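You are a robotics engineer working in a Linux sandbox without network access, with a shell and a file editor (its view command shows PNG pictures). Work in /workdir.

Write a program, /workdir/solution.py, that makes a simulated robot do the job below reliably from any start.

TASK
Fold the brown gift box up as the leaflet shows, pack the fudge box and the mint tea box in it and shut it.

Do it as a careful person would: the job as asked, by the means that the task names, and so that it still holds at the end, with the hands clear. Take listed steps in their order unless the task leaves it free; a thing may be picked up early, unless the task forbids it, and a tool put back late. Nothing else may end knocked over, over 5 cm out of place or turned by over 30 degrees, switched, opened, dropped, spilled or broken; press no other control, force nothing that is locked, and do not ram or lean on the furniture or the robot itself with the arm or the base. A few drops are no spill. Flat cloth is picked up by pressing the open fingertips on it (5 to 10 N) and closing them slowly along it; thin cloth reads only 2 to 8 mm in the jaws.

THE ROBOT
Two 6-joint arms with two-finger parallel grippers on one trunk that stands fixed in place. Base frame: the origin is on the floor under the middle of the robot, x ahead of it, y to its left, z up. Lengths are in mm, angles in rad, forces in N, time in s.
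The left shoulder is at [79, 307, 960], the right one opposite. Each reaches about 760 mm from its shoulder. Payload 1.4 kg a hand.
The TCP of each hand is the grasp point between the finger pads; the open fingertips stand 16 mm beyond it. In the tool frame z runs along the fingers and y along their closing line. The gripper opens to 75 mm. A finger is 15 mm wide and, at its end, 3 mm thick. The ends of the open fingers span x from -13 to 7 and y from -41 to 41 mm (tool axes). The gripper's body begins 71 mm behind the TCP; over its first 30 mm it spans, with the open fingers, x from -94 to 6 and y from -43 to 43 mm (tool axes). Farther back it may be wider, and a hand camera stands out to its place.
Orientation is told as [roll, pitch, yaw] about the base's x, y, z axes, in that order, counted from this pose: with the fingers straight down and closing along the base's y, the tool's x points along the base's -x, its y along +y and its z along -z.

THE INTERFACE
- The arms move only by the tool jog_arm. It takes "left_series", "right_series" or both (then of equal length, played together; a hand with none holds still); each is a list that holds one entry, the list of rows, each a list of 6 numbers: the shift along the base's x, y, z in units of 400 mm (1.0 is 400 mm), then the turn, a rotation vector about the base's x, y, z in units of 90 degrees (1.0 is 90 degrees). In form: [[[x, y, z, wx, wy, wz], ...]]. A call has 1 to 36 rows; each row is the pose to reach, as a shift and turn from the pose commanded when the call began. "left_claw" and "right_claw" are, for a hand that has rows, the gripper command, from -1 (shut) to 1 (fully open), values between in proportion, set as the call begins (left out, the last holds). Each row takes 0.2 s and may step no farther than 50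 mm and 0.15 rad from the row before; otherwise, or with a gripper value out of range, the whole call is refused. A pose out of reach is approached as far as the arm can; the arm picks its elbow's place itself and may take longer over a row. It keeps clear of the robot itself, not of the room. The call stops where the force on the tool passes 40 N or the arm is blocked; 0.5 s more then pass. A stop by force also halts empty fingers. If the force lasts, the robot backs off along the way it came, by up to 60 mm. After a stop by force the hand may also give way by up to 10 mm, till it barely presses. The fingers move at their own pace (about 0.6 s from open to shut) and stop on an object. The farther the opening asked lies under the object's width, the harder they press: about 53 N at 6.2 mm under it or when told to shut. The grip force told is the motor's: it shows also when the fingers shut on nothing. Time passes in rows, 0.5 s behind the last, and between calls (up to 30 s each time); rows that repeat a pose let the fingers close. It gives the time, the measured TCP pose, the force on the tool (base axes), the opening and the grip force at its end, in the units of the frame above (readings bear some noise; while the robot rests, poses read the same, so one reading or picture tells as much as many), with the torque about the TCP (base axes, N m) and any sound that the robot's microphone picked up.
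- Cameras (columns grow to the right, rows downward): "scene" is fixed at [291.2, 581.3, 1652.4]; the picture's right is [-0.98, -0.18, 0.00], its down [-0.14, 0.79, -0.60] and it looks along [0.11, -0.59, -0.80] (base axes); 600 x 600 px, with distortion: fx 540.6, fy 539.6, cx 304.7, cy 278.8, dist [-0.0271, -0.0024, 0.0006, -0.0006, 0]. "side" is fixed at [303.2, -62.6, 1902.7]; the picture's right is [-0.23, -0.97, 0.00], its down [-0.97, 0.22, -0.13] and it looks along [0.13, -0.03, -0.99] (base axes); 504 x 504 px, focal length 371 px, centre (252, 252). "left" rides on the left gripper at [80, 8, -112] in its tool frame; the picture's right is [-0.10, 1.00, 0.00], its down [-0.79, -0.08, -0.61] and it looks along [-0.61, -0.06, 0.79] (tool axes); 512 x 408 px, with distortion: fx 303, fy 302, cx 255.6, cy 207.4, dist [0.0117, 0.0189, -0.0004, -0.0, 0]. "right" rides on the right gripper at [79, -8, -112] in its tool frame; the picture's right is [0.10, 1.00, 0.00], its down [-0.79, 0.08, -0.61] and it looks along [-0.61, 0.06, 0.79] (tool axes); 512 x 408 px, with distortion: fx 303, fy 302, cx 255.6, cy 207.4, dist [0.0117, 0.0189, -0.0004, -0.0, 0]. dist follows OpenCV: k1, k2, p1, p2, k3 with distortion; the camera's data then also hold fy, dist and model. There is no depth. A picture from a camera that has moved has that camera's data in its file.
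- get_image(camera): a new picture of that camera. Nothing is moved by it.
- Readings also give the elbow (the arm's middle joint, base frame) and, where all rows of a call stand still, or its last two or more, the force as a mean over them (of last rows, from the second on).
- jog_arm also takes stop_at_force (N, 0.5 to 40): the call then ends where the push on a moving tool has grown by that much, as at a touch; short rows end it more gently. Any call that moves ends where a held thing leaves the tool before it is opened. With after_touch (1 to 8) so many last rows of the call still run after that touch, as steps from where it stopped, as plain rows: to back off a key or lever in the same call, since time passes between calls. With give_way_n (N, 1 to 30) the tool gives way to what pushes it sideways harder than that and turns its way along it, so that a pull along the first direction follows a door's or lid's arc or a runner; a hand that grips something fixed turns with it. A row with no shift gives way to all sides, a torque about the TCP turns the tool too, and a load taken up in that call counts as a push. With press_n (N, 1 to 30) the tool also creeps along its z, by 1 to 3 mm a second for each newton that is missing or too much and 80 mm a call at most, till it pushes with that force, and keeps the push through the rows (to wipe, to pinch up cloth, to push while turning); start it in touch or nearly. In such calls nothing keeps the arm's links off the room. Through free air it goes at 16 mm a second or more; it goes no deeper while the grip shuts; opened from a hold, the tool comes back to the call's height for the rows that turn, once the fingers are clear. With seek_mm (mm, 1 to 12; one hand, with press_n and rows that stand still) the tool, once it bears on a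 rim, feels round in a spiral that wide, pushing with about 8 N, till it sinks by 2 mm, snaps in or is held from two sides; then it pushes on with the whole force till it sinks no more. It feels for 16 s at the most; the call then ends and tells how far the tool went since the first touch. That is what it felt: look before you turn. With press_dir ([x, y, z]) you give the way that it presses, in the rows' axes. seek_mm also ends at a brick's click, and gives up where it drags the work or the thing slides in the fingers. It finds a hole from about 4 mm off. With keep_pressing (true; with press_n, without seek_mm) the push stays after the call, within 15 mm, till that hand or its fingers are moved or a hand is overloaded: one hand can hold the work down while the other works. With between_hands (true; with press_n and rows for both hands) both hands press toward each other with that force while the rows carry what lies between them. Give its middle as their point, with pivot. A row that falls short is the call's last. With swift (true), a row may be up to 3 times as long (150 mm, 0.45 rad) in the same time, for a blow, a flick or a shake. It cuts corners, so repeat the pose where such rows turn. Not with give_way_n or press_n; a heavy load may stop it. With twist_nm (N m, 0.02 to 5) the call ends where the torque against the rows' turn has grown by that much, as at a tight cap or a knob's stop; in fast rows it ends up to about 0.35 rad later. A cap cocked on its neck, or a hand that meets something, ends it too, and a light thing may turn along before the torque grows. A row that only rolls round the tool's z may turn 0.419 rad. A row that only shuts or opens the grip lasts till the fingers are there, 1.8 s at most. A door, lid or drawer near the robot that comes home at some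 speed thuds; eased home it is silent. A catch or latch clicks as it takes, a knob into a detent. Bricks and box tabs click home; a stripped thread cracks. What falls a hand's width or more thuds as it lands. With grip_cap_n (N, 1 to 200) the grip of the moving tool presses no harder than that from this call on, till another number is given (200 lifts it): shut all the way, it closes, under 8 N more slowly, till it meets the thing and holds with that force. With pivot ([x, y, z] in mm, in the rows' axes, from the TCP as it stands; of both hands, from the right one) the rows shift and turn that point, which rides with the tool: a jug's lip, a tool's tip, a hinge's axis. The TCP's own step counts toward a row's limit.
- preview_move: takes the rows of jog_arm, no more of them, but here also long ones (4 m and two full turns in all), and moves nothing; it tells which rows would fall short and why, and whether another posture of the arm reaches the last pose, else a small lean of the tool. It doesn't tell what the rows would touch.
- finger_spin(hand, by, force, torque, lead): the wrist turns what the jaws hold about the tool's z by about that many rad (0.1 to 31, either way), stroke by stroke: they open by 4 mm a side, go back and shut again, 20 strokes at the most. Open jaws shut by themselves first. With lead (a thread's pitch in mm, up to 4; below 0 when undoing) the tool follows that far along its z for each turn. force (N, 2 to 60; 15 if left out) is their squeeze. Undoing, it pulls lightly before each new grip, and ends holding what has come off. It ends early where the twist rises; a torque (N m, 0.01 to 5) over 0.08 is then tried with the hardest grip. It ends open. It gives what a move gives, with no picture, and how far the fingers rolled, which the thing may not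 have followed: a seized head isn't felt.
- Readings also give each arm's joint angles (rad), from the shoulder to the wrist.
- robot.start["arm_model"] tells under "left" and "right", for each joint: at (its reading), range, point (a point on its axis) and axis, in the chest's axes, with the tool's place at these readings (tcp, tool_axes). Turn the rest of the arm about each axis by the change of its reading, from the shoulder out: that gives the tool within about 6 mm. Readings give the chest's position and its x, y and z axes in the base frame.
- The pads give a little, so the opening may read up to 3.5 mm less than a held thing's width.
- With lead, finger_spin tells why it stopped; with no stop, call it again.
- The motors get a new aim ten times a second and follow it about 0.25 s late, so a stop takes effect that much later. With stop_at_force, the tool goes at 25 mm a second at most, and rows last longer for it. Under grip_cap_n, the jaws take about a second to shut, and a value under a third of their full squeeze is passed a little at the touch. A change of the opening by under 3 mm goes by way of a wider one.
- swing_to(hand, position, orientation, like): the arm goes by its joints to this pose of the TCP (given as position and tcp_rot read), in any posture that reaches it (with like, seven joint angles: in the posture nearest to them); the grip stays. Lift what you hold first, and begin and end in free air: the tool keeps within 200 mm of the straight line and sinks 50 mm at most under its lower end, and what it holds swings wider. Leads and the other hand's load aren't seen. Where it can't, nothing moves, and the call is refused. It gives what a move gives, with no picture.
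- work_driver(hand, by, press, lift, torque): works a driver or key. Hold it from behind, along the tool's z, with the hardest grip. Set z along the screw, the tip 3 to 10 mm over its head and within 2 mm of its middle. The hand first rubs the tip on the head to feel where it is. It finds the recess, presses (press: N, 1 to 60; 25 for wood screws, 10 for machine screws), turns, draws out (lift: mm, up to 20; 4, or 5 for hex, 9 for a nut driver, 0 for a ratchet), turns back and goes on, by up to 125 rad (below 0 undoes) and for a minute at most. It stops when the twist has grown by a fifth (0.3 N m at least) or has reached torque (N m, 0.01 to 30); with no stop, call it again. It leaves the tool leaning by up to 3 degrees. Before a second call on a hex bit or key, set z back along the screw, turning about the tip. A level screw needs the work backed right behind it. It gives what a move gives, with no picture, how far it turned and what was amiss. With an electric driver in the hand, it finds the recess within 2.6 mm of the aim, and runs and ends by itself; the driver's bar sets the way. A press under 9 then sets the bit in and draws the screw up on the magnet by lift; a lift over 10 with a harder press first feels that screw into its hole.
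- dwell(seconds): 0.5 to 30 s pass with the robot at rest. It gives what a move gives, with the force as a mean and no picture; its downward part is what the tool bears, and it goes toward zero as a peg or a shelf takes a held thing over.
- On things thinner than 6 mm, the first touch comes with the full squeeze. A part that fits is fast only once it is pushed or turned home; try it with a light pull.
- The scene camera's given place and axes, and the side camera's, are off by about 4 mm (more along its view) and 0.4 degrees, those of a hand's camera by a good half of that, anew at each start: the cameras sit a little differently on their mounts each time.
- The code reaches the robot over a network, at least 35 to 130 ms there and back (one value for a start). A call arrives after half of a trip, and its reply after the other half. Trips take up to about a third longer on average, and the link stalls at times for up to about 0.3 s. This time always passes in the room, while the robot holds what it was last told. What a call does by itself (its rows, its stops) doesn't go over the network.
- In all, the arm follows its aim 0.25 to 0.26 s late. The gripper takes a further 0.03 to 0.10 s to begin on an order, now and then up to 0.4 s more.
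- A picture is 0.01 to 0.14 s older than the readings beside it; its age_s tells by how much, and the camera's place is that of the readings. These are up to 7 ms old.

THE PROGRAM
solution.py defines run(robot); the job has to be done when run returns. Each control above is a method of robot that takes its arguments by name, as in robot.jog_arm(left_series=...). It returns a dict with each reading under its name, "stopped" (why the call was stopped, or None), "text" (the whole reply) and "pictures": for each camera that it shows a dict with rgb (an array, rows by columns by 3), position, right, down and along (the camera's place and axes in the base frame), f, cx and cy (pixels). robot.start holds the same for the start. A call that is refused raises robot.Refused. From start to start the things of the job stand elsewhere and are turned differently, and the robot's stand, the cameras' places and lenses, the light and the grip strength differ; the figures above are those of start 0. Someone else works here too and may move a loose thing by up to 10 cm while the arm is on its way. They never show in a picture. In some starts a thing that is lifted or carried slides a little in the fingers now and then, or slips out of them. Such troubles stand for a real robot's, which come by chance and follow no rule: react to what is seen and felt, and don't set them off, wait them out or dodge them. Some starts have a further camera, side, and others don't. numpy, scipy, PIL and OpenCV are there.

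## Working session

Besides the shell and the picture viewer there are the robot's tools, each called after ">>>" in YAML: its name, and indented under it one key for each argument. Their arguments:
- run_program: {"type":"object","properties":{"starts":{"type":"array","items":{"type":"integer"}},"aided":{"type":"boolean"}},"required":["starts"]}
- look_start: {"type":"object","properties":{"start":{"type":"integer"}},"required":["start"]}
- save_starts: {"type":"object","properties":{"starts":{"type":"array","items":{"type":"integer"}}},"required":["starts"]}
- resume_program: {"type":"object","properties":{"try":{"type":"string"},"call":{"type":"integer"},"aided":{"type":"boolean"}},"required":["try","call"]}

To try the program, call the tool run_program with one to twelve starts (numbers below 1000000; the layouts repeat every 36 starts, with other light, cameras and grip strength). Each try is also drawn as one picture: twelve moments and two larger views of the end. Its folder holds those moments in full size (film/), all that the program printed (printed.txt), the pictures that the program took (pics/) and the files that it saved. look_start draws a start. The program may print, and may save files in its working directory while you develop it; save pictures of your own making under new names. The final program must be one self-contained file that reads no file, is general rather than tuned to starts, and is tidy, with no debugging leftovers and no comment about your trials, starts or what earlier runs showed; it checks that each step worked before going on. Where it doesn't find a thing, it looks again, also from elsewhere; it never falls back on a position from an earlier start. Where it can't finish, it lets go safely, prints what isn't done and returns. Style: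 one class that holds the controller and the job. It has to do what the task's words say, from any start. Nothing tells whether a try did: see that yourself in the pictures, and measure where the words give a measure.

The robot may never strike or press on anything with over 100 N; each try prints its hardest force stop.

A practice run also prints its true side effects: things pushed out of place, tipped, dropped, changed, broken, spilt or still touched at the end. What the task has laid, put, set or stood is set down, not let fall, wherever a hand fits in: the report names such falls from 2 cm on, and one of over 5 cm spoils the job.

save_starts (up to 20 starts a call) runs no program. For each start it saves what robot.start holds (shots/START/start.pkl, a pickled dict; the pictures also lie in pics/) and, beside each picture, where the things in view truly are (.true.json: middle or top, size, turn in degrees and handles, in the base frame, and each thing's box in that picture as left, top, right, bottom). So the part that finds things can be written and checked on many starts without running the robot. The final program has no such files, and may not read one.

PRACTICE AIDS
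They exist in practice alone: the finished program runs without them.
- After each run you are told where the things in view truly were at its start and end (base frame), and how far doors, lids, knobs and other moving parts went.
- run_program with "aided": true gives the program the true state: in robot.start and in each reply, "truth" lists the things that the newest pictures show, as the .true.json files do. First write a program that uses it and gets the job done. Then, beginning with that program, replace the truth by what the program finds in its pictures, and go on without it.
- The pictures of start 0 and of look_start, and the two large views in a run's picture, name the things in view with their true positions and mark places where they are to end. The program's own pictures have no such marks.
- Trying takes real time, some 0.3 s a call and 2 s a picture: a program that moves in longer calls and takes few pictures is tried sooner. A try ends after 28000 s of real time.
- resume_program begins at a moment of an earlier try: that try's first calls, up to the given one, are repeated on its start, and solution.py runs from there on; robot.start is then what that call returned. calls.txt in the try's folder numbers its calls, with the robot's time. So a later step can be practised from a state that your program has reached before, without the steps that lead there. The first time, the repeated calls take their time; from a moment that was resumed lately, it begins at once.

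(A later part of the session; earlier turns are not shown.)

```bash
cd /workdir && ls && wc -l src/*.py && cat src/a_head.py
```

```text
exp
pics
runs
shots
solution.py
src
start0
tools
v
  165 src/a_head.py
  197 src/b_arm.py
  406 src/c_eye.py
   46 src/d_prep.py
  335 src/e_fold.py
  162 src/f_pack.py
   98 src/g_lid.py
  237 src/h_job.py
 1646 total
"""Folds a flat mailer box, packs two small boxes in it and shuts it.

The box's own frame has its origin on the table under the middle of the box's floor, u toward
the lid, v to the left and z up. Lengths are in mm, forces in N, hinge angles in degrees.
"""
import re
from contextlib import suppress
from copy import copy
from types import SimpleNamespace

import cv2
import numpy as np
from scipy.ndimage import map_coordinates
from scipy.spatial.transform import Rotation

HANDS = ('left', 'right')
SIDE = {'left': 1, 'right': -1}
OTHER = {'left': 'right', 'right': 'left'}
TABLE = 740.0
TRUNK = (810.0, 855.0)  # the heights between which the plate under the shoulders lies
FINGERTIP = 16.0
OPEN = 75.0
DOWN = np.array([0.0, 0.0, -1.0])

# The arms: joints in use, their stiffness (N mm / rad), the lag that their friction causes, and
# the play and the share of flex that lie between the motors and the links.
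JOINTS = [0, 1, 3, 4, 5, 6]
STIFFNESS = np.array([80e3, 80e3, 80e3, 10e3, 10e3, 10e3])
FRICTION = np.radians([0.4, 1.25, 0.9, 0.8, 0.6, 0.7])
PLAY = np.radians([0.13, 0.02, 0.02, 0.12, 0.12, 0.25])
FLEX = 0.07
# Spread of what the readings hide: joint offsets, sag, tool turn (degrees), tool and base shift.
HIDDEN = np.array([1, 1, 1, 2, 2, 2, 0.1, 1.5, 1.5, 2.5, 2.5, 0.5, 0.6, 0.6, 0.6, 2.5, 2.5, 2.5, 10, 10, 5])
# A finger's outline in the tool frame, from the fingertip: x, thickness, z.
FINGER = np.array([(7, 3, 0), (-8, 3, 0), (-42, 12, -40), (-66, 17, -57), (-94, 22, -66), (-94, 22, -87),
                   (7, 22, -87)], float)
ROCKED = 14.0  # how far the flat lid's weight tips the floor while only the front wall stands
LID_HINGE = np.array([66.3, 0.0, 66.5])
THROAT = np.array([7.0, 0.0, -78.0])  # the bar that spans the fingers' roots
APEX = (5.0, 2.1)  # the corner of a fingertip that its camera sees: x, and y beyond the pad

# Places of the left hand over the table (x, y, height, then out, ahead, yaw as in tool) for the first looks.
SURVEY = [(380, 280, 240, 0, 4, -90), (300, 300, 260, 25, 25, -30), (420, 160, 260, 10, 18, -70)]
PARK = (380, 345, 190, 12, 8, -80)
CALIBRATION = [(300, 200, 230, 20, 10, 0), (300, 130, 130, 0, 25, 0), (340, 150, 130, 35, 0, 0),
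               (330, 170, 150, 45, 20, 20), (390, 250, 120, 55, 10, 0), (370, 130, 150, 10, 10, 50),
               (430, 170, 140, 10, 10, -45), (380, 210, 110, 25, 0, -90), (400, 150, 170, 0, 0, -110),
               (320, 200, 190, 10, 0, -60)]

# Poses of the box (x, y, yaw): while its lid lies flat, while its sides are folded, and while it is shut.
FIRST_PLACES = np.array([(360, 40, 23), (355, 60, 30), (355, 95, 33)], float)
SIDES_PLACE = np.array([415.0, 0.0, 0.0])
LID_PLACE = np.array([400.0, 0.0, 0.0])
# Where the hands come low over the table beside the box: from and to x, from and to y.
LOW_WAYS = [(280, 490, 0, 375), (355, 435, -370, 0), (340, 480, -305, 0)]
# Where a fingertip may press on the blank to slide it.
SPOTS = [(0, 190), (0, -190), (95, 130), (95, -130), (-95, 130), (-95, -130), (190, 115), (190, -115), (200, 0), (-90, 0)]
# The way of the hand that shuts the lid: the lid's tilt, the tuck flap's bend, how far from its hinge the finger
# meets it, how far the hand's tilt lags behind the lid's, and the push against the lid's inside and toward its hinge.
TUCKING = [(0, 65, 39, -10, 0, 0), (4, 90, 35, 3, -0.3, 1.7), (3, 113, 37, 11, 0.7, 3), (12, 118, 43, 21, -0.7, 3.1)]
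CLOSING = [(24, 117, 43, 30, -2.7, 3.1), (40, 115, 44, 32, -3.1, 2.4), (54, 114, 44, 33, -2.8, 1.6),
           (63, 113, 44, 34, -2.5, 1.6), (70, 112, 44, 36, -2.6, 1.5)]

CELL = 5.0
MAP_X, MAP_Y = np.meshgrid(np.arange(0, 1050, CELL), np.arange(-700, 700, CELL), indexing='ij')


def vec(*values):
    return np.array(values, float)


def unit(v):
    return np.asarray(v, float) / np.linalg.norm(v)


def expm(w):
    return Rotation.from_rotvec(w).as_matrix()


def logm(matrix):
    return Rotation.from_matrix(matrix).as_rotvec()


def turn(axis, degrees):
    return expm(np.eye(3)['xyz'.index(axis)] * np.radians(degrees))


def cos(degrees):
    return np.cos(np.radians(degrees))


def sin(degrees):
    return np.sin(np.radians(degrees))


def tool(out=0, ahead=0, yaw=0):
    """A left hand's axes: fingers down, turned by yaw, then leaning back and out to its side."""
    return turn('x', -out) @ turn('y', -ahead) @ turn('z', yaw) @ np.diag([-1.0, 1.0, -1.0])


def blank_panels():
    """The blank's panels, parents first: name -> parent, point on the hinge, its axis, outline."""
    def both(half):
        return half + [(u, -v) for u, v in reversed(half)]

    panels = {
        'floor': (None, (64, 0), (0, 1), both([(-64, 103.3), (64, 103.3)])),
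        'front wall': ('floor', (-64, 0), (0, 1),
                       both([(-64, 100), (-128.7, 100), (-128.7, 11), (-121, 8), (-117.7, 1)])),
        'back wall': ('floor', (64, 0), (0, -1), both([(64, 100), (129, 100)])),
        'lid': ('back wall', (129, 0), (0, -1), both([(129, 92), (253.3, 92)])),
        'tuck flap': ('lid', (253.3, 0), (0, -1), both([(253.3, 88), (293, 88), (303, 85.3), (310.3, 78), (313, 68)])),
    }
    ear = [(126, 100), (124, 135), (111, 160), (70, 160), (67, 157), (67, 100)]
    for hand, s in SIDE.items():
        for name, parent, hinge, outline in (
                ('front ear', 'front wall', 99.9, [(-u, v) for u, v in ear]),
                ('back ear', 'back wall', 99.9, ear),
                ('outer wall', 'floor', 103.3, [(-65, 103.3), (-65, 168.3), (65, 168.3), (65, 103.3)]),
                ('wall top', hand + ' outer wall', 168.3, [(-62, 168.3), (-62, 175), (62, 175), (62, 168.3)]),
                ('inner wall', hand + ' wall top', 175,
                 [(-62, 175), (-58, 238), (-46, 238), (-44, 241), (-24, 241), (-22, 238), (22, 238), (24, 241),
                  (44, 241), (46, 238), (58, 238), (62, 175)]),
                ('lid wing', 'lid', 92.1,
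                 [(130, 92), (133, 103), (141, 118), (155, 131), (184, 148), (227, 148), (247, 92)])):
            panels[f'{hand} {name}'] = (parent, (0, s * hinge), (s, 0), [(u, s * v) for u, v in outline])
    return panels


PANELS = blank_panels()
LEAFLET = (420, 193, 275)
ITEMS = {'fudge box': (110, 52, 20), 'mint tea box': (100, 55, 20)}
CORNERS = np.array([(x, y, z) for x in (-0.5, 0.5) for y in (-0.5, 0.5) for z in (0, 1)])


class GiftBoxPacker:
    """Drives the two arms, reads the cameras and does the job step by step."""

    def __init__(self, robot):
        self.robot = robot
        self.reading = robot.start
        self.fixed = {name: np.zeros(6) for name in robot.start['pictures'] if name not in HANDS}
        self.tones = {}
        self.arms = {}
        for hand in HANDS:
            model, chest = robot.start['arm_model'][hand], np.array(robot.start['chest position'])
            axis = np.array(model['axis'])[JOINTS]
            axes = Rotation.from_matrix(np.array(model['tool_axes']).T).as_matrix()
            self.arms[hand] = SimpleNamespace(
                zero=np.array(model['at'])[JOINTS], limits=np.array(model['range'])[JOINTS],
                point=np.array(model['point'])[JOINTS] + chest, axis=axis / np.linalg.norm(axis, axis=1)[:, None],
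                tip=np.array(model['tcp']) + chest + FINGERTIP * axes[:, 2], axes=axes,
                errors=np.zeros(len(HIDDEN)), doubt=np.diag(HIDDEN ** 2.0), camera_shift=np.zeros(3),
                lag=np.zeros(6), rise=0.0, bears=np.zeros(3))
            self.forget_command(hand)
        self.unsure = False
        self.clicks = 0
        self.box = np.zeros(3)
        self.angles = dict.fromkeys(PANELS, 0.0)
        self.table = None
        self.leaflet = None
        self.items = {}
        self.load = None
        self.failures = 0
```

```bash
cd /workdir && cat src/g_lid.py src/h_job.py && cat exp/lid.py
```

```text
    # ------------------------------------------------------------------ the lid

    @staticmethod
    def flap_frame(lid, flap):
        """Where the tuck flap's hinge is and how the flap is turned; lid is the lid's tilt from upright."""
        return LID_HINGE + turn('y', -lid) @ vec(0, 0, 124.3), turn('y', -lid - flap)

    def flap_grip(self, hand, lid=-2.0, flap=0.0, press=0.0, back=0.0):
        """The pose of a hand that grips the tuck flap and presses toward the lid's hinge."""
        hinge, rotation = self.flap_frame(lid, flap)
        axes = rotation @ tool(55, 0, -90)
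        return self.at(hand, hinge + rotation @ vec(0, 35, 40) - back * axes[:, 2], axes, turn('y', -lid) @ DOWN * press)

    def hold_lid(self, hand):
        """Grips the upright lid by its tuck flap and presses the box down through it."""
        self.move({hand: [self.at(hand, (20, 190, 240), tool(45, 20, -90)), self.flap_grip(hand, back=75)]}, gaps={hand: 60})
        self.move({hand: self.flap_grip(hand)}, step=15)
        self.grip({hand: 0}, rows=4)
        self.check_card(hand)
        self.move({hand: self.flap_grip(hand, press=11)})
        self.trace('lid held')

    def fold_wing(self, hand):
        self.sweep(hand, vec(69, 92, 138), ((60, 60, 60), (25, 30, 35), (0, 0, 0)), 3.0, 143)
        self.angles[hand + ' lid wing'] = 85

    def bend_flap(self, hand):
        """Bends the tuck flap that this hand grips as far as the wrist goes, and presses it on with the upper finger."""
        def pressing(flap, force, back=14, gap=30, lid=9):
            hinge, rotation = self.flap_frame(lid, flap)
            point, axes = hinge + rotation @ vec(1.5, 35, 41), turn('y', back - most) @ tool(55, 0, -90)
            return self.pad(hand, point - 7 * axes[:, 0], axes, 1, force * unit(LID_HINGE + (-25, 35, 0) - point), gap)

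        most = next((total for total in range(88, 70, -2)
                     if self.solve(hand, *self.flap_grip(hand, 8, total - 3)[:2], self.arms[hand].aim) is not None), 70)
        self.move({hand: [self.flap_grip(hand, 0.12 * total, 0.88 * total, 5) for total in np.linspace(0, most, 6)]},
                  step=12, rest=2)
        self.trace(f'flap bent {most}')
        self.check_card(hand)
        force = 6.0
        self.move({hand: pressing(most - 6, force, 2, 12, 10)}, gaps={hand: 12}, rest=1)
        self.trace('flap a')
        for flap in (88, 102, 116, 116, 116):
            self.move({hand: pressing(flap, force, 8 if flap < 100 else 14)}, gaps={hand: 30}, step=6, rest=1)
            lag = self.miss(hand)[2]
            self.trace(f'flap {flap} {force:.1f}')
            if flap > 110 and lag < 5:
                break
            force += np.clip(lag / 8, -1, 1.5)
        self.wait(5)
        self.move({hand: [pressing(90, 1.5, 10, lid=5), pressing(70, 0, 6, lid=2)]}, step=10)
        self.angles.update({'lid': 0, 'tuck flap': 66})
        self.let_go(hand, 50)
        self.trace('creased')

    def tuck_in(self, hand):
        """Folds the tuck flap in with one finger, backs the lid with the other and carries both down between the jaws.

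        The other hand then takes the lid over and presses it shut.
        """
        def astride(lid, flap, reach, lag, back=0.0, down=0.0, off=0.0):
            hinge, rotation = self.flap_frame(lid, flap)
            point, normal = hinge + rotation @ vec(1.5 + off, 22, reach), turn('y', -lid)[:, 0]
            axes = turn('y', lag - lid) @ tool(np.interp(point[2], (130, 240), (40, 54)), 0, -90)
            gap = (1.5 + (hinge - point) @ normal) / cos(lag) if lid > start + 8 else 58
            return self.pad(hand, point - 6 * axes[:, 0], axes, -1, turn('y', -lid) @ vec(back, 0, -down), gap), gap

        def on_lid(lid, force=0.0, off=0.0):
            fold = turn('y', -lid)
            return self.touch(other, LID_HINGE + fold @ vec(1.5 + off, 55, 100), tool(46, -5, -90), -fold[:, 0], force * DOWN)

        other, start = OTHER[hand], self.angles['lid']
        farther = (0, 9, -7)[self.failures]
        stages = [(start + lid, flap, reach + farther * (lid < 8), *rest) for lid, flap, reach, *rest in TUCKING]
        stages += [stage for stage in CLOSING if stage[0] > start + 15]
        pose, gap = astride(*stages[0], off=40)
        self.move({hand: [(pose[0] + (0, SIDE[hand] * 160, 20), *pose[1:]), pose]}, gaps={hand: gap})
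        for stage in stages:
            pose, gap = astride(*stage)
            self.move({hand: pose}, step=8, rest=1, gaps={hand: gap} if abs(gap - self.gap(hand)) > 3.2 else None)
            squeeze = self.reading[hand + '_gripper_force']
            self.trace(f'{stage[:3]} {gap:.0f} {squeeze}')
            self.angles['lid'] = max(start, 0.6 * (stage[0] - 13))
            if self.astray(hand) > 17 or squeeze > 20 or (squeeze < 0.5 and start + 8 < stage[0] < 60):
                self.draw_back(hand, 70)
                raise RuntimeError('the tuck flap slipped from the fingers')
        self.move({other: [self.at(other, (-15, 170, 180), tool(46, -5, -90)), on_lid(62, off=25), on_lid(62)]}, gaps={other: 0})
        self.move({other: [on_lid(68, 1), on_lid(75, 3.5)]}, step=6, rest=1)
        self.trace('taken')
        self.draw_back(hand, 70, step=10, gaps={hand: gap + 6})
        self.trace('let go')
        self.move({other: [on_lid(82, 4.5), on_lid(90, 6), on_lid(91, 9)]}, step=5, rest=2)
        self.trace('shut')
        self.wait(6)
        self.move({other: [on_lid(90), on_lid(90, off=50)]}, step=8, rest=1)
        self.trace('off')
        self.angles.update({'lid': 90, 'tuck flap': 90})

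    # ------------------------------------------------------------------ the steps of the job

    def survey(self, *hinges):
        """Parks both hands and finds the box again, wherever it has got to. Gives the pictures."""
        self.park()
        self.renew_command()
        box, angles = self.box, dict(self.angles)
        for place, wide in ((None, False), (None, True), (SURVEY[0], True), (SURVEY[1], True)):
            if place:
                self.hover(place)
            self.box, self.angles, views = box, dict(angles), self.look_at_table()
            if self.measure(*hinges, views=views, wide=wide) > 0.25:
                return views
        self.box, self.angles = box, angles
        raise RuntimeError('the gift box is not to be seen')

    def confirm(self, undone, least=-0.45):
        """Checks that these hinges are folded, and no longer at the angles named."""
        views = self.survey()
        failed = {name: angle for name, angle in undone.items() if self.shows(views, name, angle) < least}
        if failed:
            self.angles.update(failed)
            raise RuntimeError(f'not folded: {", ".join(failed)}')

    def place_box(self, hand, place):
        """Finds the box, and slides it by its front wall if it stands far from this place."""
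        self.survey()
        if (np.abs(self.box - place) > (14, 20, 6)).any():
            self.hold_front_wall(hand, place)
            self.let_go(hand)
            self.survey()

    def plan_slide(self):
        """The poses by which the blank gets past the leaflet to where both hands reach its front and back walls."""
        def clash(box):
            return (self.footprint(self.panels(box), 0) & leaflet).sum()

        def cost(way):
            return sum(np.linalg.norm(b - a) + sum(map(clash, np.linspace(a, b, 7)[1:]))
                       for a, b in zip([self.box] + way, way))

        leaflet = self.footprint(self.leaflet_faces()[:1], 15)
        goal = min(FIRST_PLACES, key=clash)
        ways = [[goal]]
        if abs(goal[2] - self.box[2]) > 50:
            ways += [[vec(x, y, self.box[2]), vec(x, y, goal[2]), goal] for x in (290, 320) for y in range(20, 201, 45)]
        way = min(ways, key=cost)
        return [pose for a, b in zip([self.box] + way, way) for pose in np.linspace(a, b, int(abs(b[2] - a[2]) / 45) + 2)[1:]]

    def free_spot(self, hand, name, area):
        """The place nearest to a small box that is outside this area, on the table and easy to reach."""
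        def cost(spot):
            outline = self.footprint([self.item_corners(name, spot)[[0, 2, 6, 4]]], 12)
            room = min(15, *(self.room(hand, self.grasp_pose(hand, spot, 30, back)) for back in (0, 70)))
            return 5 * (outline & area).sum() - 20 * room + np.linalg.norm(spot[:2] - self.items[name][:2]) / 5

        area = area | ~self.footprint([self.rectangle(*self.table)], 0)
        return min((vec(x, SIDE[hand] * y, 0) for x in (380, 420, 460, 500) for y in range(305, 506, 20)), key=cost)

    def make_room(self, way, views):
        """Lays the small boxes aside if the blank or the hands will pass where they lie."""
        poses = [pose for a, b in zip([self.box] + way, way) for pose in np.linspace(a, b, 5)]
        area = self.footprint([self.rectangle(*low) for low in LOW_WAYS]
                              + [panel for pose in poses for panel in self.panels(pose)], 12)
        for hand, name in zip(HANDS, ITEMS):
            for _ in range(3):
                self.find_item(name, views)
                if not (self.footprint([self.item_corners(name, self.items[name])[[0, 2, 6, 4]]], 0) & area).any():
                    break
                spot = self.free_spot(hand, name, area)
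                if np.linalg.norm(spot[:2] - self.items[name][:2]) < 15:
                    break
                self.store(hand, name, spot)
                views = self.survey()

    def lay_blank(self):
        for _ in range(4):
            views = self.survey()
            way = self.plan_slide()
            self.make_room(way, views)
            if (np.abs(self.box - way[-1]) < (12, 20, 5)).all():
                return
            self.drag(way[0])
            for pose in way[1:]:
                self.survey()
                self.drag(pose)
        raise RuntimeError('the blank did not get to its place')

    def stand_front_wall(self):
        self.angles['floor'] = 0
        self.lay_blank()
        if self.angles['front wall'] < 15:
            self.move({'left': self.at('left', (-95, -65, 80), tool(18, 0, -90))})
            self.pinch_up('left', (-64, -65), (-128.7, -65), tool(18, 0, -90))
            self.angles['front wall'] = 20
        if self.angles['back wall'] < 10:
            self.pinch_up('left', (64, 121), (125, 121), tool(0, 0, -90))
            self.angles['back wall'] = 15
        self.fold_front_wall()
        self.confirm({'front wall': 10})

    def stand_back_wall(self):
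        self.angles['floor'] = ROCKED
        self.survey()
        self.fold_back_wall()
        self.confirm({'back wall': 30})

    def start_side(self, hand):
        """Bends an inner wall up a little, so that a finger gets under it later."""
        self.place_box(OTHER[hand], LID_PLACE)
        self.move({hand: self.at(hand, (0, 205, 90), tool(0, 25, 0))})
        self.pinch_up(hand, (0, 175), (0, 238), tool(0, 25, 0), 48)
        self.angles[hand + ' inner wall'] = 20

    def fold_ears(self, hand):
        self.survey()
        self.hold_front_wall(OTHER[hand], SIDES_PLACE)
        for wall in ('back', 'front'):
            if self.angles[f'{hand} {wall} ear'] < 45:
                self.fold_ear(hand, wall)
        self.angles['back wall'] = 70
        self.let_go(OTHER[hand])
        self.confirm({f'{hand} {wall} ear': 0 for wall in ('back', 'front')})

    def stand_side(self, hand):
        self.survey()
        self.hold_front_wall(OTHER[hand], SIDES_PLACE)
        self.raise_side(hand)
        self.let_go(OTHER[hand])
        self.confirm({hand + ' outer wall': 10})

    def lock_side(self, hand):
        """Rolls a side wall over its ears and clicks it home. For the first side the back wall is held upright."""
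        other = OTHER[hand]
        if self.angles[other + ' inner wall'] < 90:
            self.place_box(other, SIDES_PLACE)
            self.hold_back_ear(other)
        else:
            self.survey()
            self.hold_front_wall(other, SIDES_PLACE + (5, 0, 0))
        self.roll_side(hand)
        self.let_go(other, 35)
        self.park(other)
        self.press_home(hand)

    def pack_item(self, hand, name):
        for _ in range(4):
            self.find_item(name, self.survey())
            grasp = self.choose_grasp(hand, self.items[name], (30,))
            if grasp:
                break
            self.store(hand, name, self.free_spot(hand, name, self.footprint(self.panels(), 120)))
        else:
            raise RuntimeError(f'the {name} cannot be gripped')
        self.pack(hand, name, *grasp)
        corners = self.look_inside(hand, name)
        if corners is None or corners[:, 0].min() < -58:
            raise RuntimeError(f'the {name} does not lie in its place')

    def turn_wing(self, hand):
        self.place_box(OTHER[hand], LID_PLACE)
        self.hold_lid(OTHER[hand])
        self.fold_wing(hand)
        self.park(hand)
        self.let_go(OTHER[hand])
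        self.confirm({hand + ' lid wing': 0})

    def turn_flap(self):
        self.survey()
        self.hold_lid('left')
        self.bend_flap('left')
        self.confirm({'tuck flap': 0})

    def shut_lid(self):
        if self.angles['lid'] < 12:
            self.place_box('left', LID_PLACE)
        else:
            self.survey()
        self.tuck_in('left')
        self.park()
        self.wait(5)
        self.confirm({'lid': 52}, 0.4)

    # ------------------------------------------------------------------ the job

    def steps(self):
        return [
            ('find the gift box', self.calibrate),
            ('lay the blank in reach', self.lay_blank),
            ('fold up the front wall', self.stand_front_wall),
            ('fold up the back wall', self.stand_back_wall),
            *((f'lift the {hand} side', self.start_side, hand) for hand in HANDS),
            *((f'fold in the {hand} ears', self.fold_ears, hand) for hand in HANDS),
            ('fold up the right side', self.stand_side, 'right'),
            ('lock the right side', self.lock_side, 'right'),
            ('fold up the left side', self.stand_side, 'left'),
            ('lock the left side', self.lock_side, 'left'),
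            *((f'pack the {name}', self.pack_item, hand, name) for hand, name in zip(HANDS, ITEMS)),
            *((f'fold in the {hand} lid wing', self.turn_wing, hand) for hand in HANDS),
            ('bend the tuck flap', self.turn_flap),
            ('shut the lid', self.shut_lid),
        ]

    def withdraw(self):
        """Lets go with both hands and parks them, whatever they were doing."""
        load, self.load = self.load, None
        if load:
            with suppress(RuntimeError):
                self.put_back(*load)
        for hand in sorted(HANDS, key=lambda hand: -self.arms[hand].push[2]):
            self.arms[hand].bears = np.zeros(3)
            if self.place_of(hand)[1] < 290 or self.place_of(hand)[2] < 150:
                with suppress(RuntimeError):
                    self.let_go(hand, min(self.gap(hand) + 35, OPEN))
                with suppress(RuntimeError):
                    self.park(hand)
        with suppress(RuntimeError):
            self.hover(PARK, self.box[1])
        self.renew_command()

    def attempt(self, what, step, *arguments):
        """Tries a step up to three times. Gives whether it worked."""
        for self.failures in range(3):
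            try:
                step(*arguments)
                return True
            except (RuntimeError, self.robot.Refused) as trouble:
                print(f'Trouble in the step "{what}": {trouble}.')
                self.withdraw()
        return False

    def run(self):
        steps = self.steps()
        while steps and self.attempt(*steps[0]):
            steps.pop(0)
        print('Not done: ' + ', '.join(step[0] for step in steps) + '.' if steps else 'The gift box is packed and shut.')
def experiment(g):
    Dev.only = 'lid$|tuck|back wall'; Dev.fine = 0
    g.angles.update({'lid': 0, 'tuck flap': 0})
    g.let_go('left')
    g.turn_flap()
    real = g.astray
    def fake(hand):
        if g.angles['lid'] > 24 and not fake.done: fake.done = 1; return 99
        return real(hand)
    fake.done = 0; Dev.astray = lambda s, h: fake(h)
    real = lambda h: GiftBoxPacker.astray(g, h)
    g.run_from(17)
```

```bash
cd /workdir && cat src/b_arm.py src/d_prep.py
```

```text
    # ------------------------------------------------------------------ the arms

    def motors(self, hand):
        return np.array(self.reading[hand + '_joint angles'])[JOINTS]

    def joints(self, hand):
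        return self.motors(hand) - self.arms[hand].lag

    def gap(self, hand):
        return self.reading[hand + '_finger_gap']

    def forget_command(self, hand):
        """At the start and after a stop the robot is commanded to where it stands."""
        arm = self.arms[hand]
        axes = Rotation.from_euler('xyz', self.reading[hand + '_tcp_rot']).as_matrix() @ tool()
        arm.sent = np.array(self.reading[hand + '_position']), axes
        arm.aim, arm.heading, arm.side, arm.push = self.joints(hand), np.zeros(6), np.zeros(6), np.zeros(3)

    def chain(self, hand, q):
        """The fingertip, the tool's axes and the joints' axes and points, as the readings have them."""
        arm = self.arms[hand]
        rotation, shift, axis, point = np.eye(3), np.zeros(3), [], []
        for own_axis, own_point, step in zip(arm.axis, arm.point, expm(arm.axis * (q - arm.zero)[:, None])):
            axis.append(rotation @ own_axis)
            point.append(rotation @ own_point + shift)
            shift = shift + rotation @ (own_point - step @ own_point)
            rotation = rotation @ step
        return rotation @ arm.tip + shift, rotation @ arm.axes, np.array(axis), np.array(point)

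    def error_model(self, hand, q):
        """Also the Jacobian, and how each hidden error shifts and turns the fingertip."""
        tip, axes, axis, point = self.chain(hand, q)
        jacobian = np.r_[np.cross(axis, tip - point).T, axis.T]
        load = np.cross(axis, tip + axes @ vec(-44, 0, -126) - point)[:, 2] / 300
        none, degree = np.zeros((3, 3)), np.radians(1)
        effect = np.c_[degree * jacobian, degree * jacobian * load, np.r_[none, degree * axes], np.r_[axes, none],
                       np.r_[np.eye(3), none]]
        return tip, axes, jacobian, effect

    def true_pose(self, hand, q=None):
        tip, axes, jacobian, effect = self.error_model(hand, self.joints(hand) if q is None else q)
        error = effect @ self.arms[hand].errors
        return tip + error[:3], expm(error[3:]) @ axes, jacobian

    def solve(self, hand, tip, axes, q):
        """Joint angles near q that bring the true fingertip to this pose, or None."""
        scale = vec(300, 300, 300, 1, 1, 1)
        for _ in range(60):
            now, now_axes, jacobian = self.true_pose(hand, q)
            miss = np.r_[tip - now, logm(axes @ now_axes.T)] / scale
            if np.abs(miss).max() < 4e-4:
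                limits = self.arms[hand].limits
                return q if min((q - limits[:, 0]).min(), (limits[:, 1] - q).min()) > 0.025 else None
            jacobian = jacobian / scale[:, None]
            step = jacobian.T @ np.linalg.solve(jacobian @ jacobian.T + 1e-4 * np.eye(6), miss)
            q = q + step * min(1, 0.4 / np.abs(step).max())
        return None

    def posture(self, hand, tip, axes):
        """Joint angles for a pose, with the elbow up, whatever the arm's present ones are."""
        arm = self.arms[hand]
        wrist = tip + axes @ vec(-44, 0, -182) - arm.point[0]
        bearing = np.arctan2(wrist[1], wrist[0]) * np.sign(arm.axis[0, 2])
        for roll in (0, -1.3, 1.3):
            q = self.solve(hand, tip, axes, vec(bearing, 0.6, 1.6, 0.6, 1.57, roll))
            if q is not None:
                return q
        return None

    def move(self, ways, step=30.0, gaps=None, rest=0, **options):
        """Takes each hand along its way: poses of (fingertip, axes, push that it exerts there).

        A hand that holds the box down meanwhile leans against the other hand's sideways push.
        """
        ways = {hand: way if isinstance(way, list) else [way] for hand, way in ways.items()}
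        last = {hand: self.true_pose(hand, self.arms[hand].aim)[:2] + (self.arms[hand].push,) for hand in ways}
        paths = {hand: [] for hand in ways}
        for i in range(max(map(len, ways.values()))):
            goal = {hand: way[min(i, len(way) - 1)] for hand, way in ways.items()}
            change = {hand: (goal[hand][0] - tip, logm(goal[hand][1] @ axes.T), goal[hand][2] - push)
                      for hand, (tip, axes, push) in last.items()}
            count = max(int(np.linalg.norm(part) / size + 0.95) for parts in change.values()
                        for part, size in zip(parts, (step, min(0.12, step / 100), 4))) or 1
            for hand, (tip, axes, push) in last.items():
                shift, spin, more = change[hand]
                for share in np.arange(1, count + 1) / count:
                    q = self.solve(hand, tip + share * shift, expm(share * spin) @ axes,
                                   paths[hand][-1][0] if paths[hand] else self.arms[hand].aim)
                    if q is None:
                        raise RuntimeError(f'the {hand} arm cannot reach {(tip + share * shift).round()}')
                    paths[hand].append((q, push + share * more))
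            last = goal
        for hand in list(paths):
            holder = self.arms[OTHER[hand]]
            if OTHER[hand] not in paths and holder.push[2] < -10:
                paths[OTHER[hand]] = [(holder.aim, np.r_[-0.7 * push[:2], holder.push[2]]) for _, push in paths[hand]]
        self.play({hand: path + path[-1:] * rest for hand, path in paths.items()}, gaps, **options)

    def swing(self, goals, gaps=None):
        """Takes each hand to its pose through free air, by its joints."""
        ends = {hand: self.posture(hand, *goal[:2]) for hand, goal in goals.items()}
        for hand, q in ends.items():
            if q is None:
                raise RuntimeError(f'the {hand} arm cannot reach {goals[hand][0].round()}')
        count = int(max(np.abs(q - self.arms[hand].aim).max() for hand, q in ends.items()) / 0.1) + 2
        shares = (1 - np.cos(np.linspace(0, np.pi, count + 1)[1:])) / 2
        self.play({hand: [(self.arms[hand].aim + share * (q - self.arms[hand].aim), np.zeros(3)) for share in shares]
                   for hand, q in ends.items()}, gaps)

    def grip(self, gaps, rows=3, **options):
        self.play({hand: [(self.arms[hand].aim, self.arms[hand].push)] * rows for hand in gaps}, gaps, **options)

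    def wait(self, seconds):
        self.reading = self.robot.dwell(seconds=seconds)

    def renew_command(self):
        """After a stop the commanded poses are unsure: commands both hands, in free air, to where they are."""
        for hand in HANDS if self.unsure else ():
            self.forget_command(hand)
            self.reading = self.robot.swing_to(
                hand=hand, position=list(self.reading[hand + '_position']),
                orientation=list(self.reading[hand + '_tcp_rot']), like=list(self.reading[hand + '_joint angles']))
        self.unsure = False

    def play(self, paths, gaps=None, firm=True, tries=4, **options):
        """Plays joint paths, aiming beyond them by what the joints' friction and the push take away.

        A jolt, or card that slips between the fingers, ends a call; the rest of the paths is then played anew.
        """
        count = len(next(iter(paths.values())))
        poses = {hand: [self.arms[hand].sent] * (count + 1) for hand in HANDS}
        for hand, path in paths.items():
            arm, anchor = self.arms[hand], self.joints(hand)
            for i, (q, push) in enumerate(path):
                moves = np.abs(q - anchor) > np.radians(0.12)
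                arm.heading = np.where(moves, np.sign(q - anchor), arm.heading / 2)
                anchor, arm.side = np.where(moves, q, anchor), np.where(moves, arm.heading, arm.side)
                _, axes, jacobian = self.true_pose(hand, q)
                give = np.r_[push, np.cross(axes @ arm.bears, push)] @ jacobian / STIFFNESS
                arm.lag = arm.side * PLAY + FLEX * give
                tip, axes = self.chain(hand, q + arm.lag + arm.heading * FRICTION + give)[:2]
                poses[hand][i + 1] = tip - FINGERTIP * axes[:, 2], axes
                arm.aim, arm.push = q, push
        rows, sources = {hand: [] for hand in HANDS}, []
        for i in range(count):
            change = {hand: (way[i + 1][0] - way[i][0], logm(way[i + 1][1] @ way[i][1].T))
                      for hand, way in poses.items()}
            parts = 1 + int(max(max(np.linalg.norm(shift) / 48, np.linalg.norm(spin) / 0.145)
                                for shift, spin in change.values()))
            sources += [i] * parts
            for hand, (shift, spin) in change.items():
                rows[hand] += [(poses[hand][i][0] + share * shift, expm(share * spin) @ poses[hand][i][1])
                               for share in np.arange(1, parts + 1) / parts]
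        for hand, gap in (gaps or {}).items():
            options[hand + '_claw'] = float(np.clip(2 * gap / OPEN - 1, -1, 1))
        for first in range(0, len(sources), 36):
            series = {}
            for hand, arm in self.arms.items():
                batch = rows[hand][first:first + 36]
                series[hand + '_series'] = [[np.r_[(place - arm.sent[0]) / 400,
                                                   logm(axes @ arm.sent[1].T) / (np.pi / 2)].tolist()
                                             for place, axes in batch]]
                arm.sent = batch[-1]
            self.reading = self.robot.jog_arm(**series, **options)
            self.clicks += self.reading['text'].count('click')
            reason = self.reading['stopped'] or ('out of reach' if 'out of reach' in self.reading['text'] else None)
            if not reason:
                continue
            whole = {hand: paths.get(hand, [(arm.aim, arm.push)] * count) for hand, arm in self.arms.items()}
            for hand in HANDS:
                self.forget_command(hand)
            self.unsure = True
            if not firm:
                return
            row = re.search(r'row (\d+).*(left the tool|force on the tool|blocked)', reason)
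            done = sources[min(first + int(row[1]), len(sources) - 1)] if row else 0
            astray = {i: max(np.linalg.norm(self.true_pose(hand)[0] - self.true_pose(hand, path[i][0])[0])
                             for hand, path in whole.items()) for i in range(done, max(done - 4, -1), -1)}
            done = next((i for i in astray if astray[i] < 30), None)
            if not row or done is None or tries == 1 or (self.load and row[2] == 'left the tool'):
                raise RuntimeError(f'the arms stopped: {reason}')
            ease = 0.75 if row[2] == 'blocked' else 1.0
            return self.play({hand: [(q, ease * push) for q, push in path[done:]] for hand, path in whole.items()},
                             tries=tries - 1, **options)

    def at(self, hand, tip, axes, push=(0, 0, 0), box=None):
        """A pose that is told in the box's frame for the left hand; the right hand's is its mirror image."""
        x, y, yaw = self.box if box is None else box
        mirror = np.diag([1.0, SIDE[hand], 1.0])
        frame = turn('z', yaw) @ mirror
        return vec(x, y, TABLE + self.arms[hand].rise) + frame @ tip, frame @ axes @ mirror, frame @ push

    def place_of(self, hand):
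        """Where the fingertip is in the box's frame, told as for the left hand."""
        origin, _, _ = self.at(hand, (0, 0, 0), np.eye(3))
        return turn('z', -self.box[2]) @ (self.true_pose(hand)[0] - origin) * vec(1, SIDE[hand], 1)


    # ------------------------------------------------------------------ getting ready

    def hover(self, place, y=0.0):
        """Both hands, open, to this place of the left hand and to its mirror image."""
        self.swing({hand: self.at(hand, place[:3], tool(*place[3:]), box=(0, y, 0)) for hand in HANDS},
                   dict.fromkeys(HANDS, OPEN))

    def park(self, *hands):
        """Takes hands, by way of a height over the walls, to where they are clear of the box and see it."""
        ways = {}
        for hand in hands or HANDS:
            tip, axes, _ = self.true_pose(hand, self.arms[hand].aim)
            goal = self.at(hand, PARK[:3], tool(*PARK[3:]), box=(0, self.box[1], 0))
            ways[hand] = [(tip, axes, np.zeros(3)), (np.maximum(tip, (0, -np.inf, TABLE + 100)), axes, np.zeros(3)), goal]
        self.move(ways, step=40)

    def calibrate(self):
        """Finds the flat blank and learns from it where the cameras and the fingertips truly are."""
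        def look_from(place):
            self.hover(place)
            return [self.look(name) for name in (*HANDS, *self.fixed)]

        for arm in self.arms.values():
            arm.errors, arm.doubt, arm.camera_shift = np.zeros(len(HIDDEN)), np.diag(HIDDEN ** 2.0), np.zeros(3)
        for place in SURVEY:
            views = look_from(place)
            if self.find_blank(views) > 0.55:
                break
        else:
            raise RuntimeError('the blank is not to be seen')
        self.align_fixed(views[2:])
        good, sightings = {hand: [] for hand in HANDS}, {hand: [] for hand in HANDS}
        for spot in CALIBRATION:
            self.hover(spot, 0.6 * self.box[1])
            for view in map(self.look, HANDS):
                if self.learn_errors(view, sightings[view.name]):
                    good[view.name].append(view)
        self.trace(f'good {[len(seen) for seen in good.values()]}')
        before, views = self.box, look_from(place)
        self.find_blank(views)
        if np.abs(self.box - before).max() > 6 or min(map(len, good.values())) < 5:
            raise RuntimeError('the pictures of the blank do not agree')
        for hand in HANDS:
            self.learn_fingertips(hand, good[hand])
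        self.map_room(views + good['left'][2:] + good['right'][2:])
```

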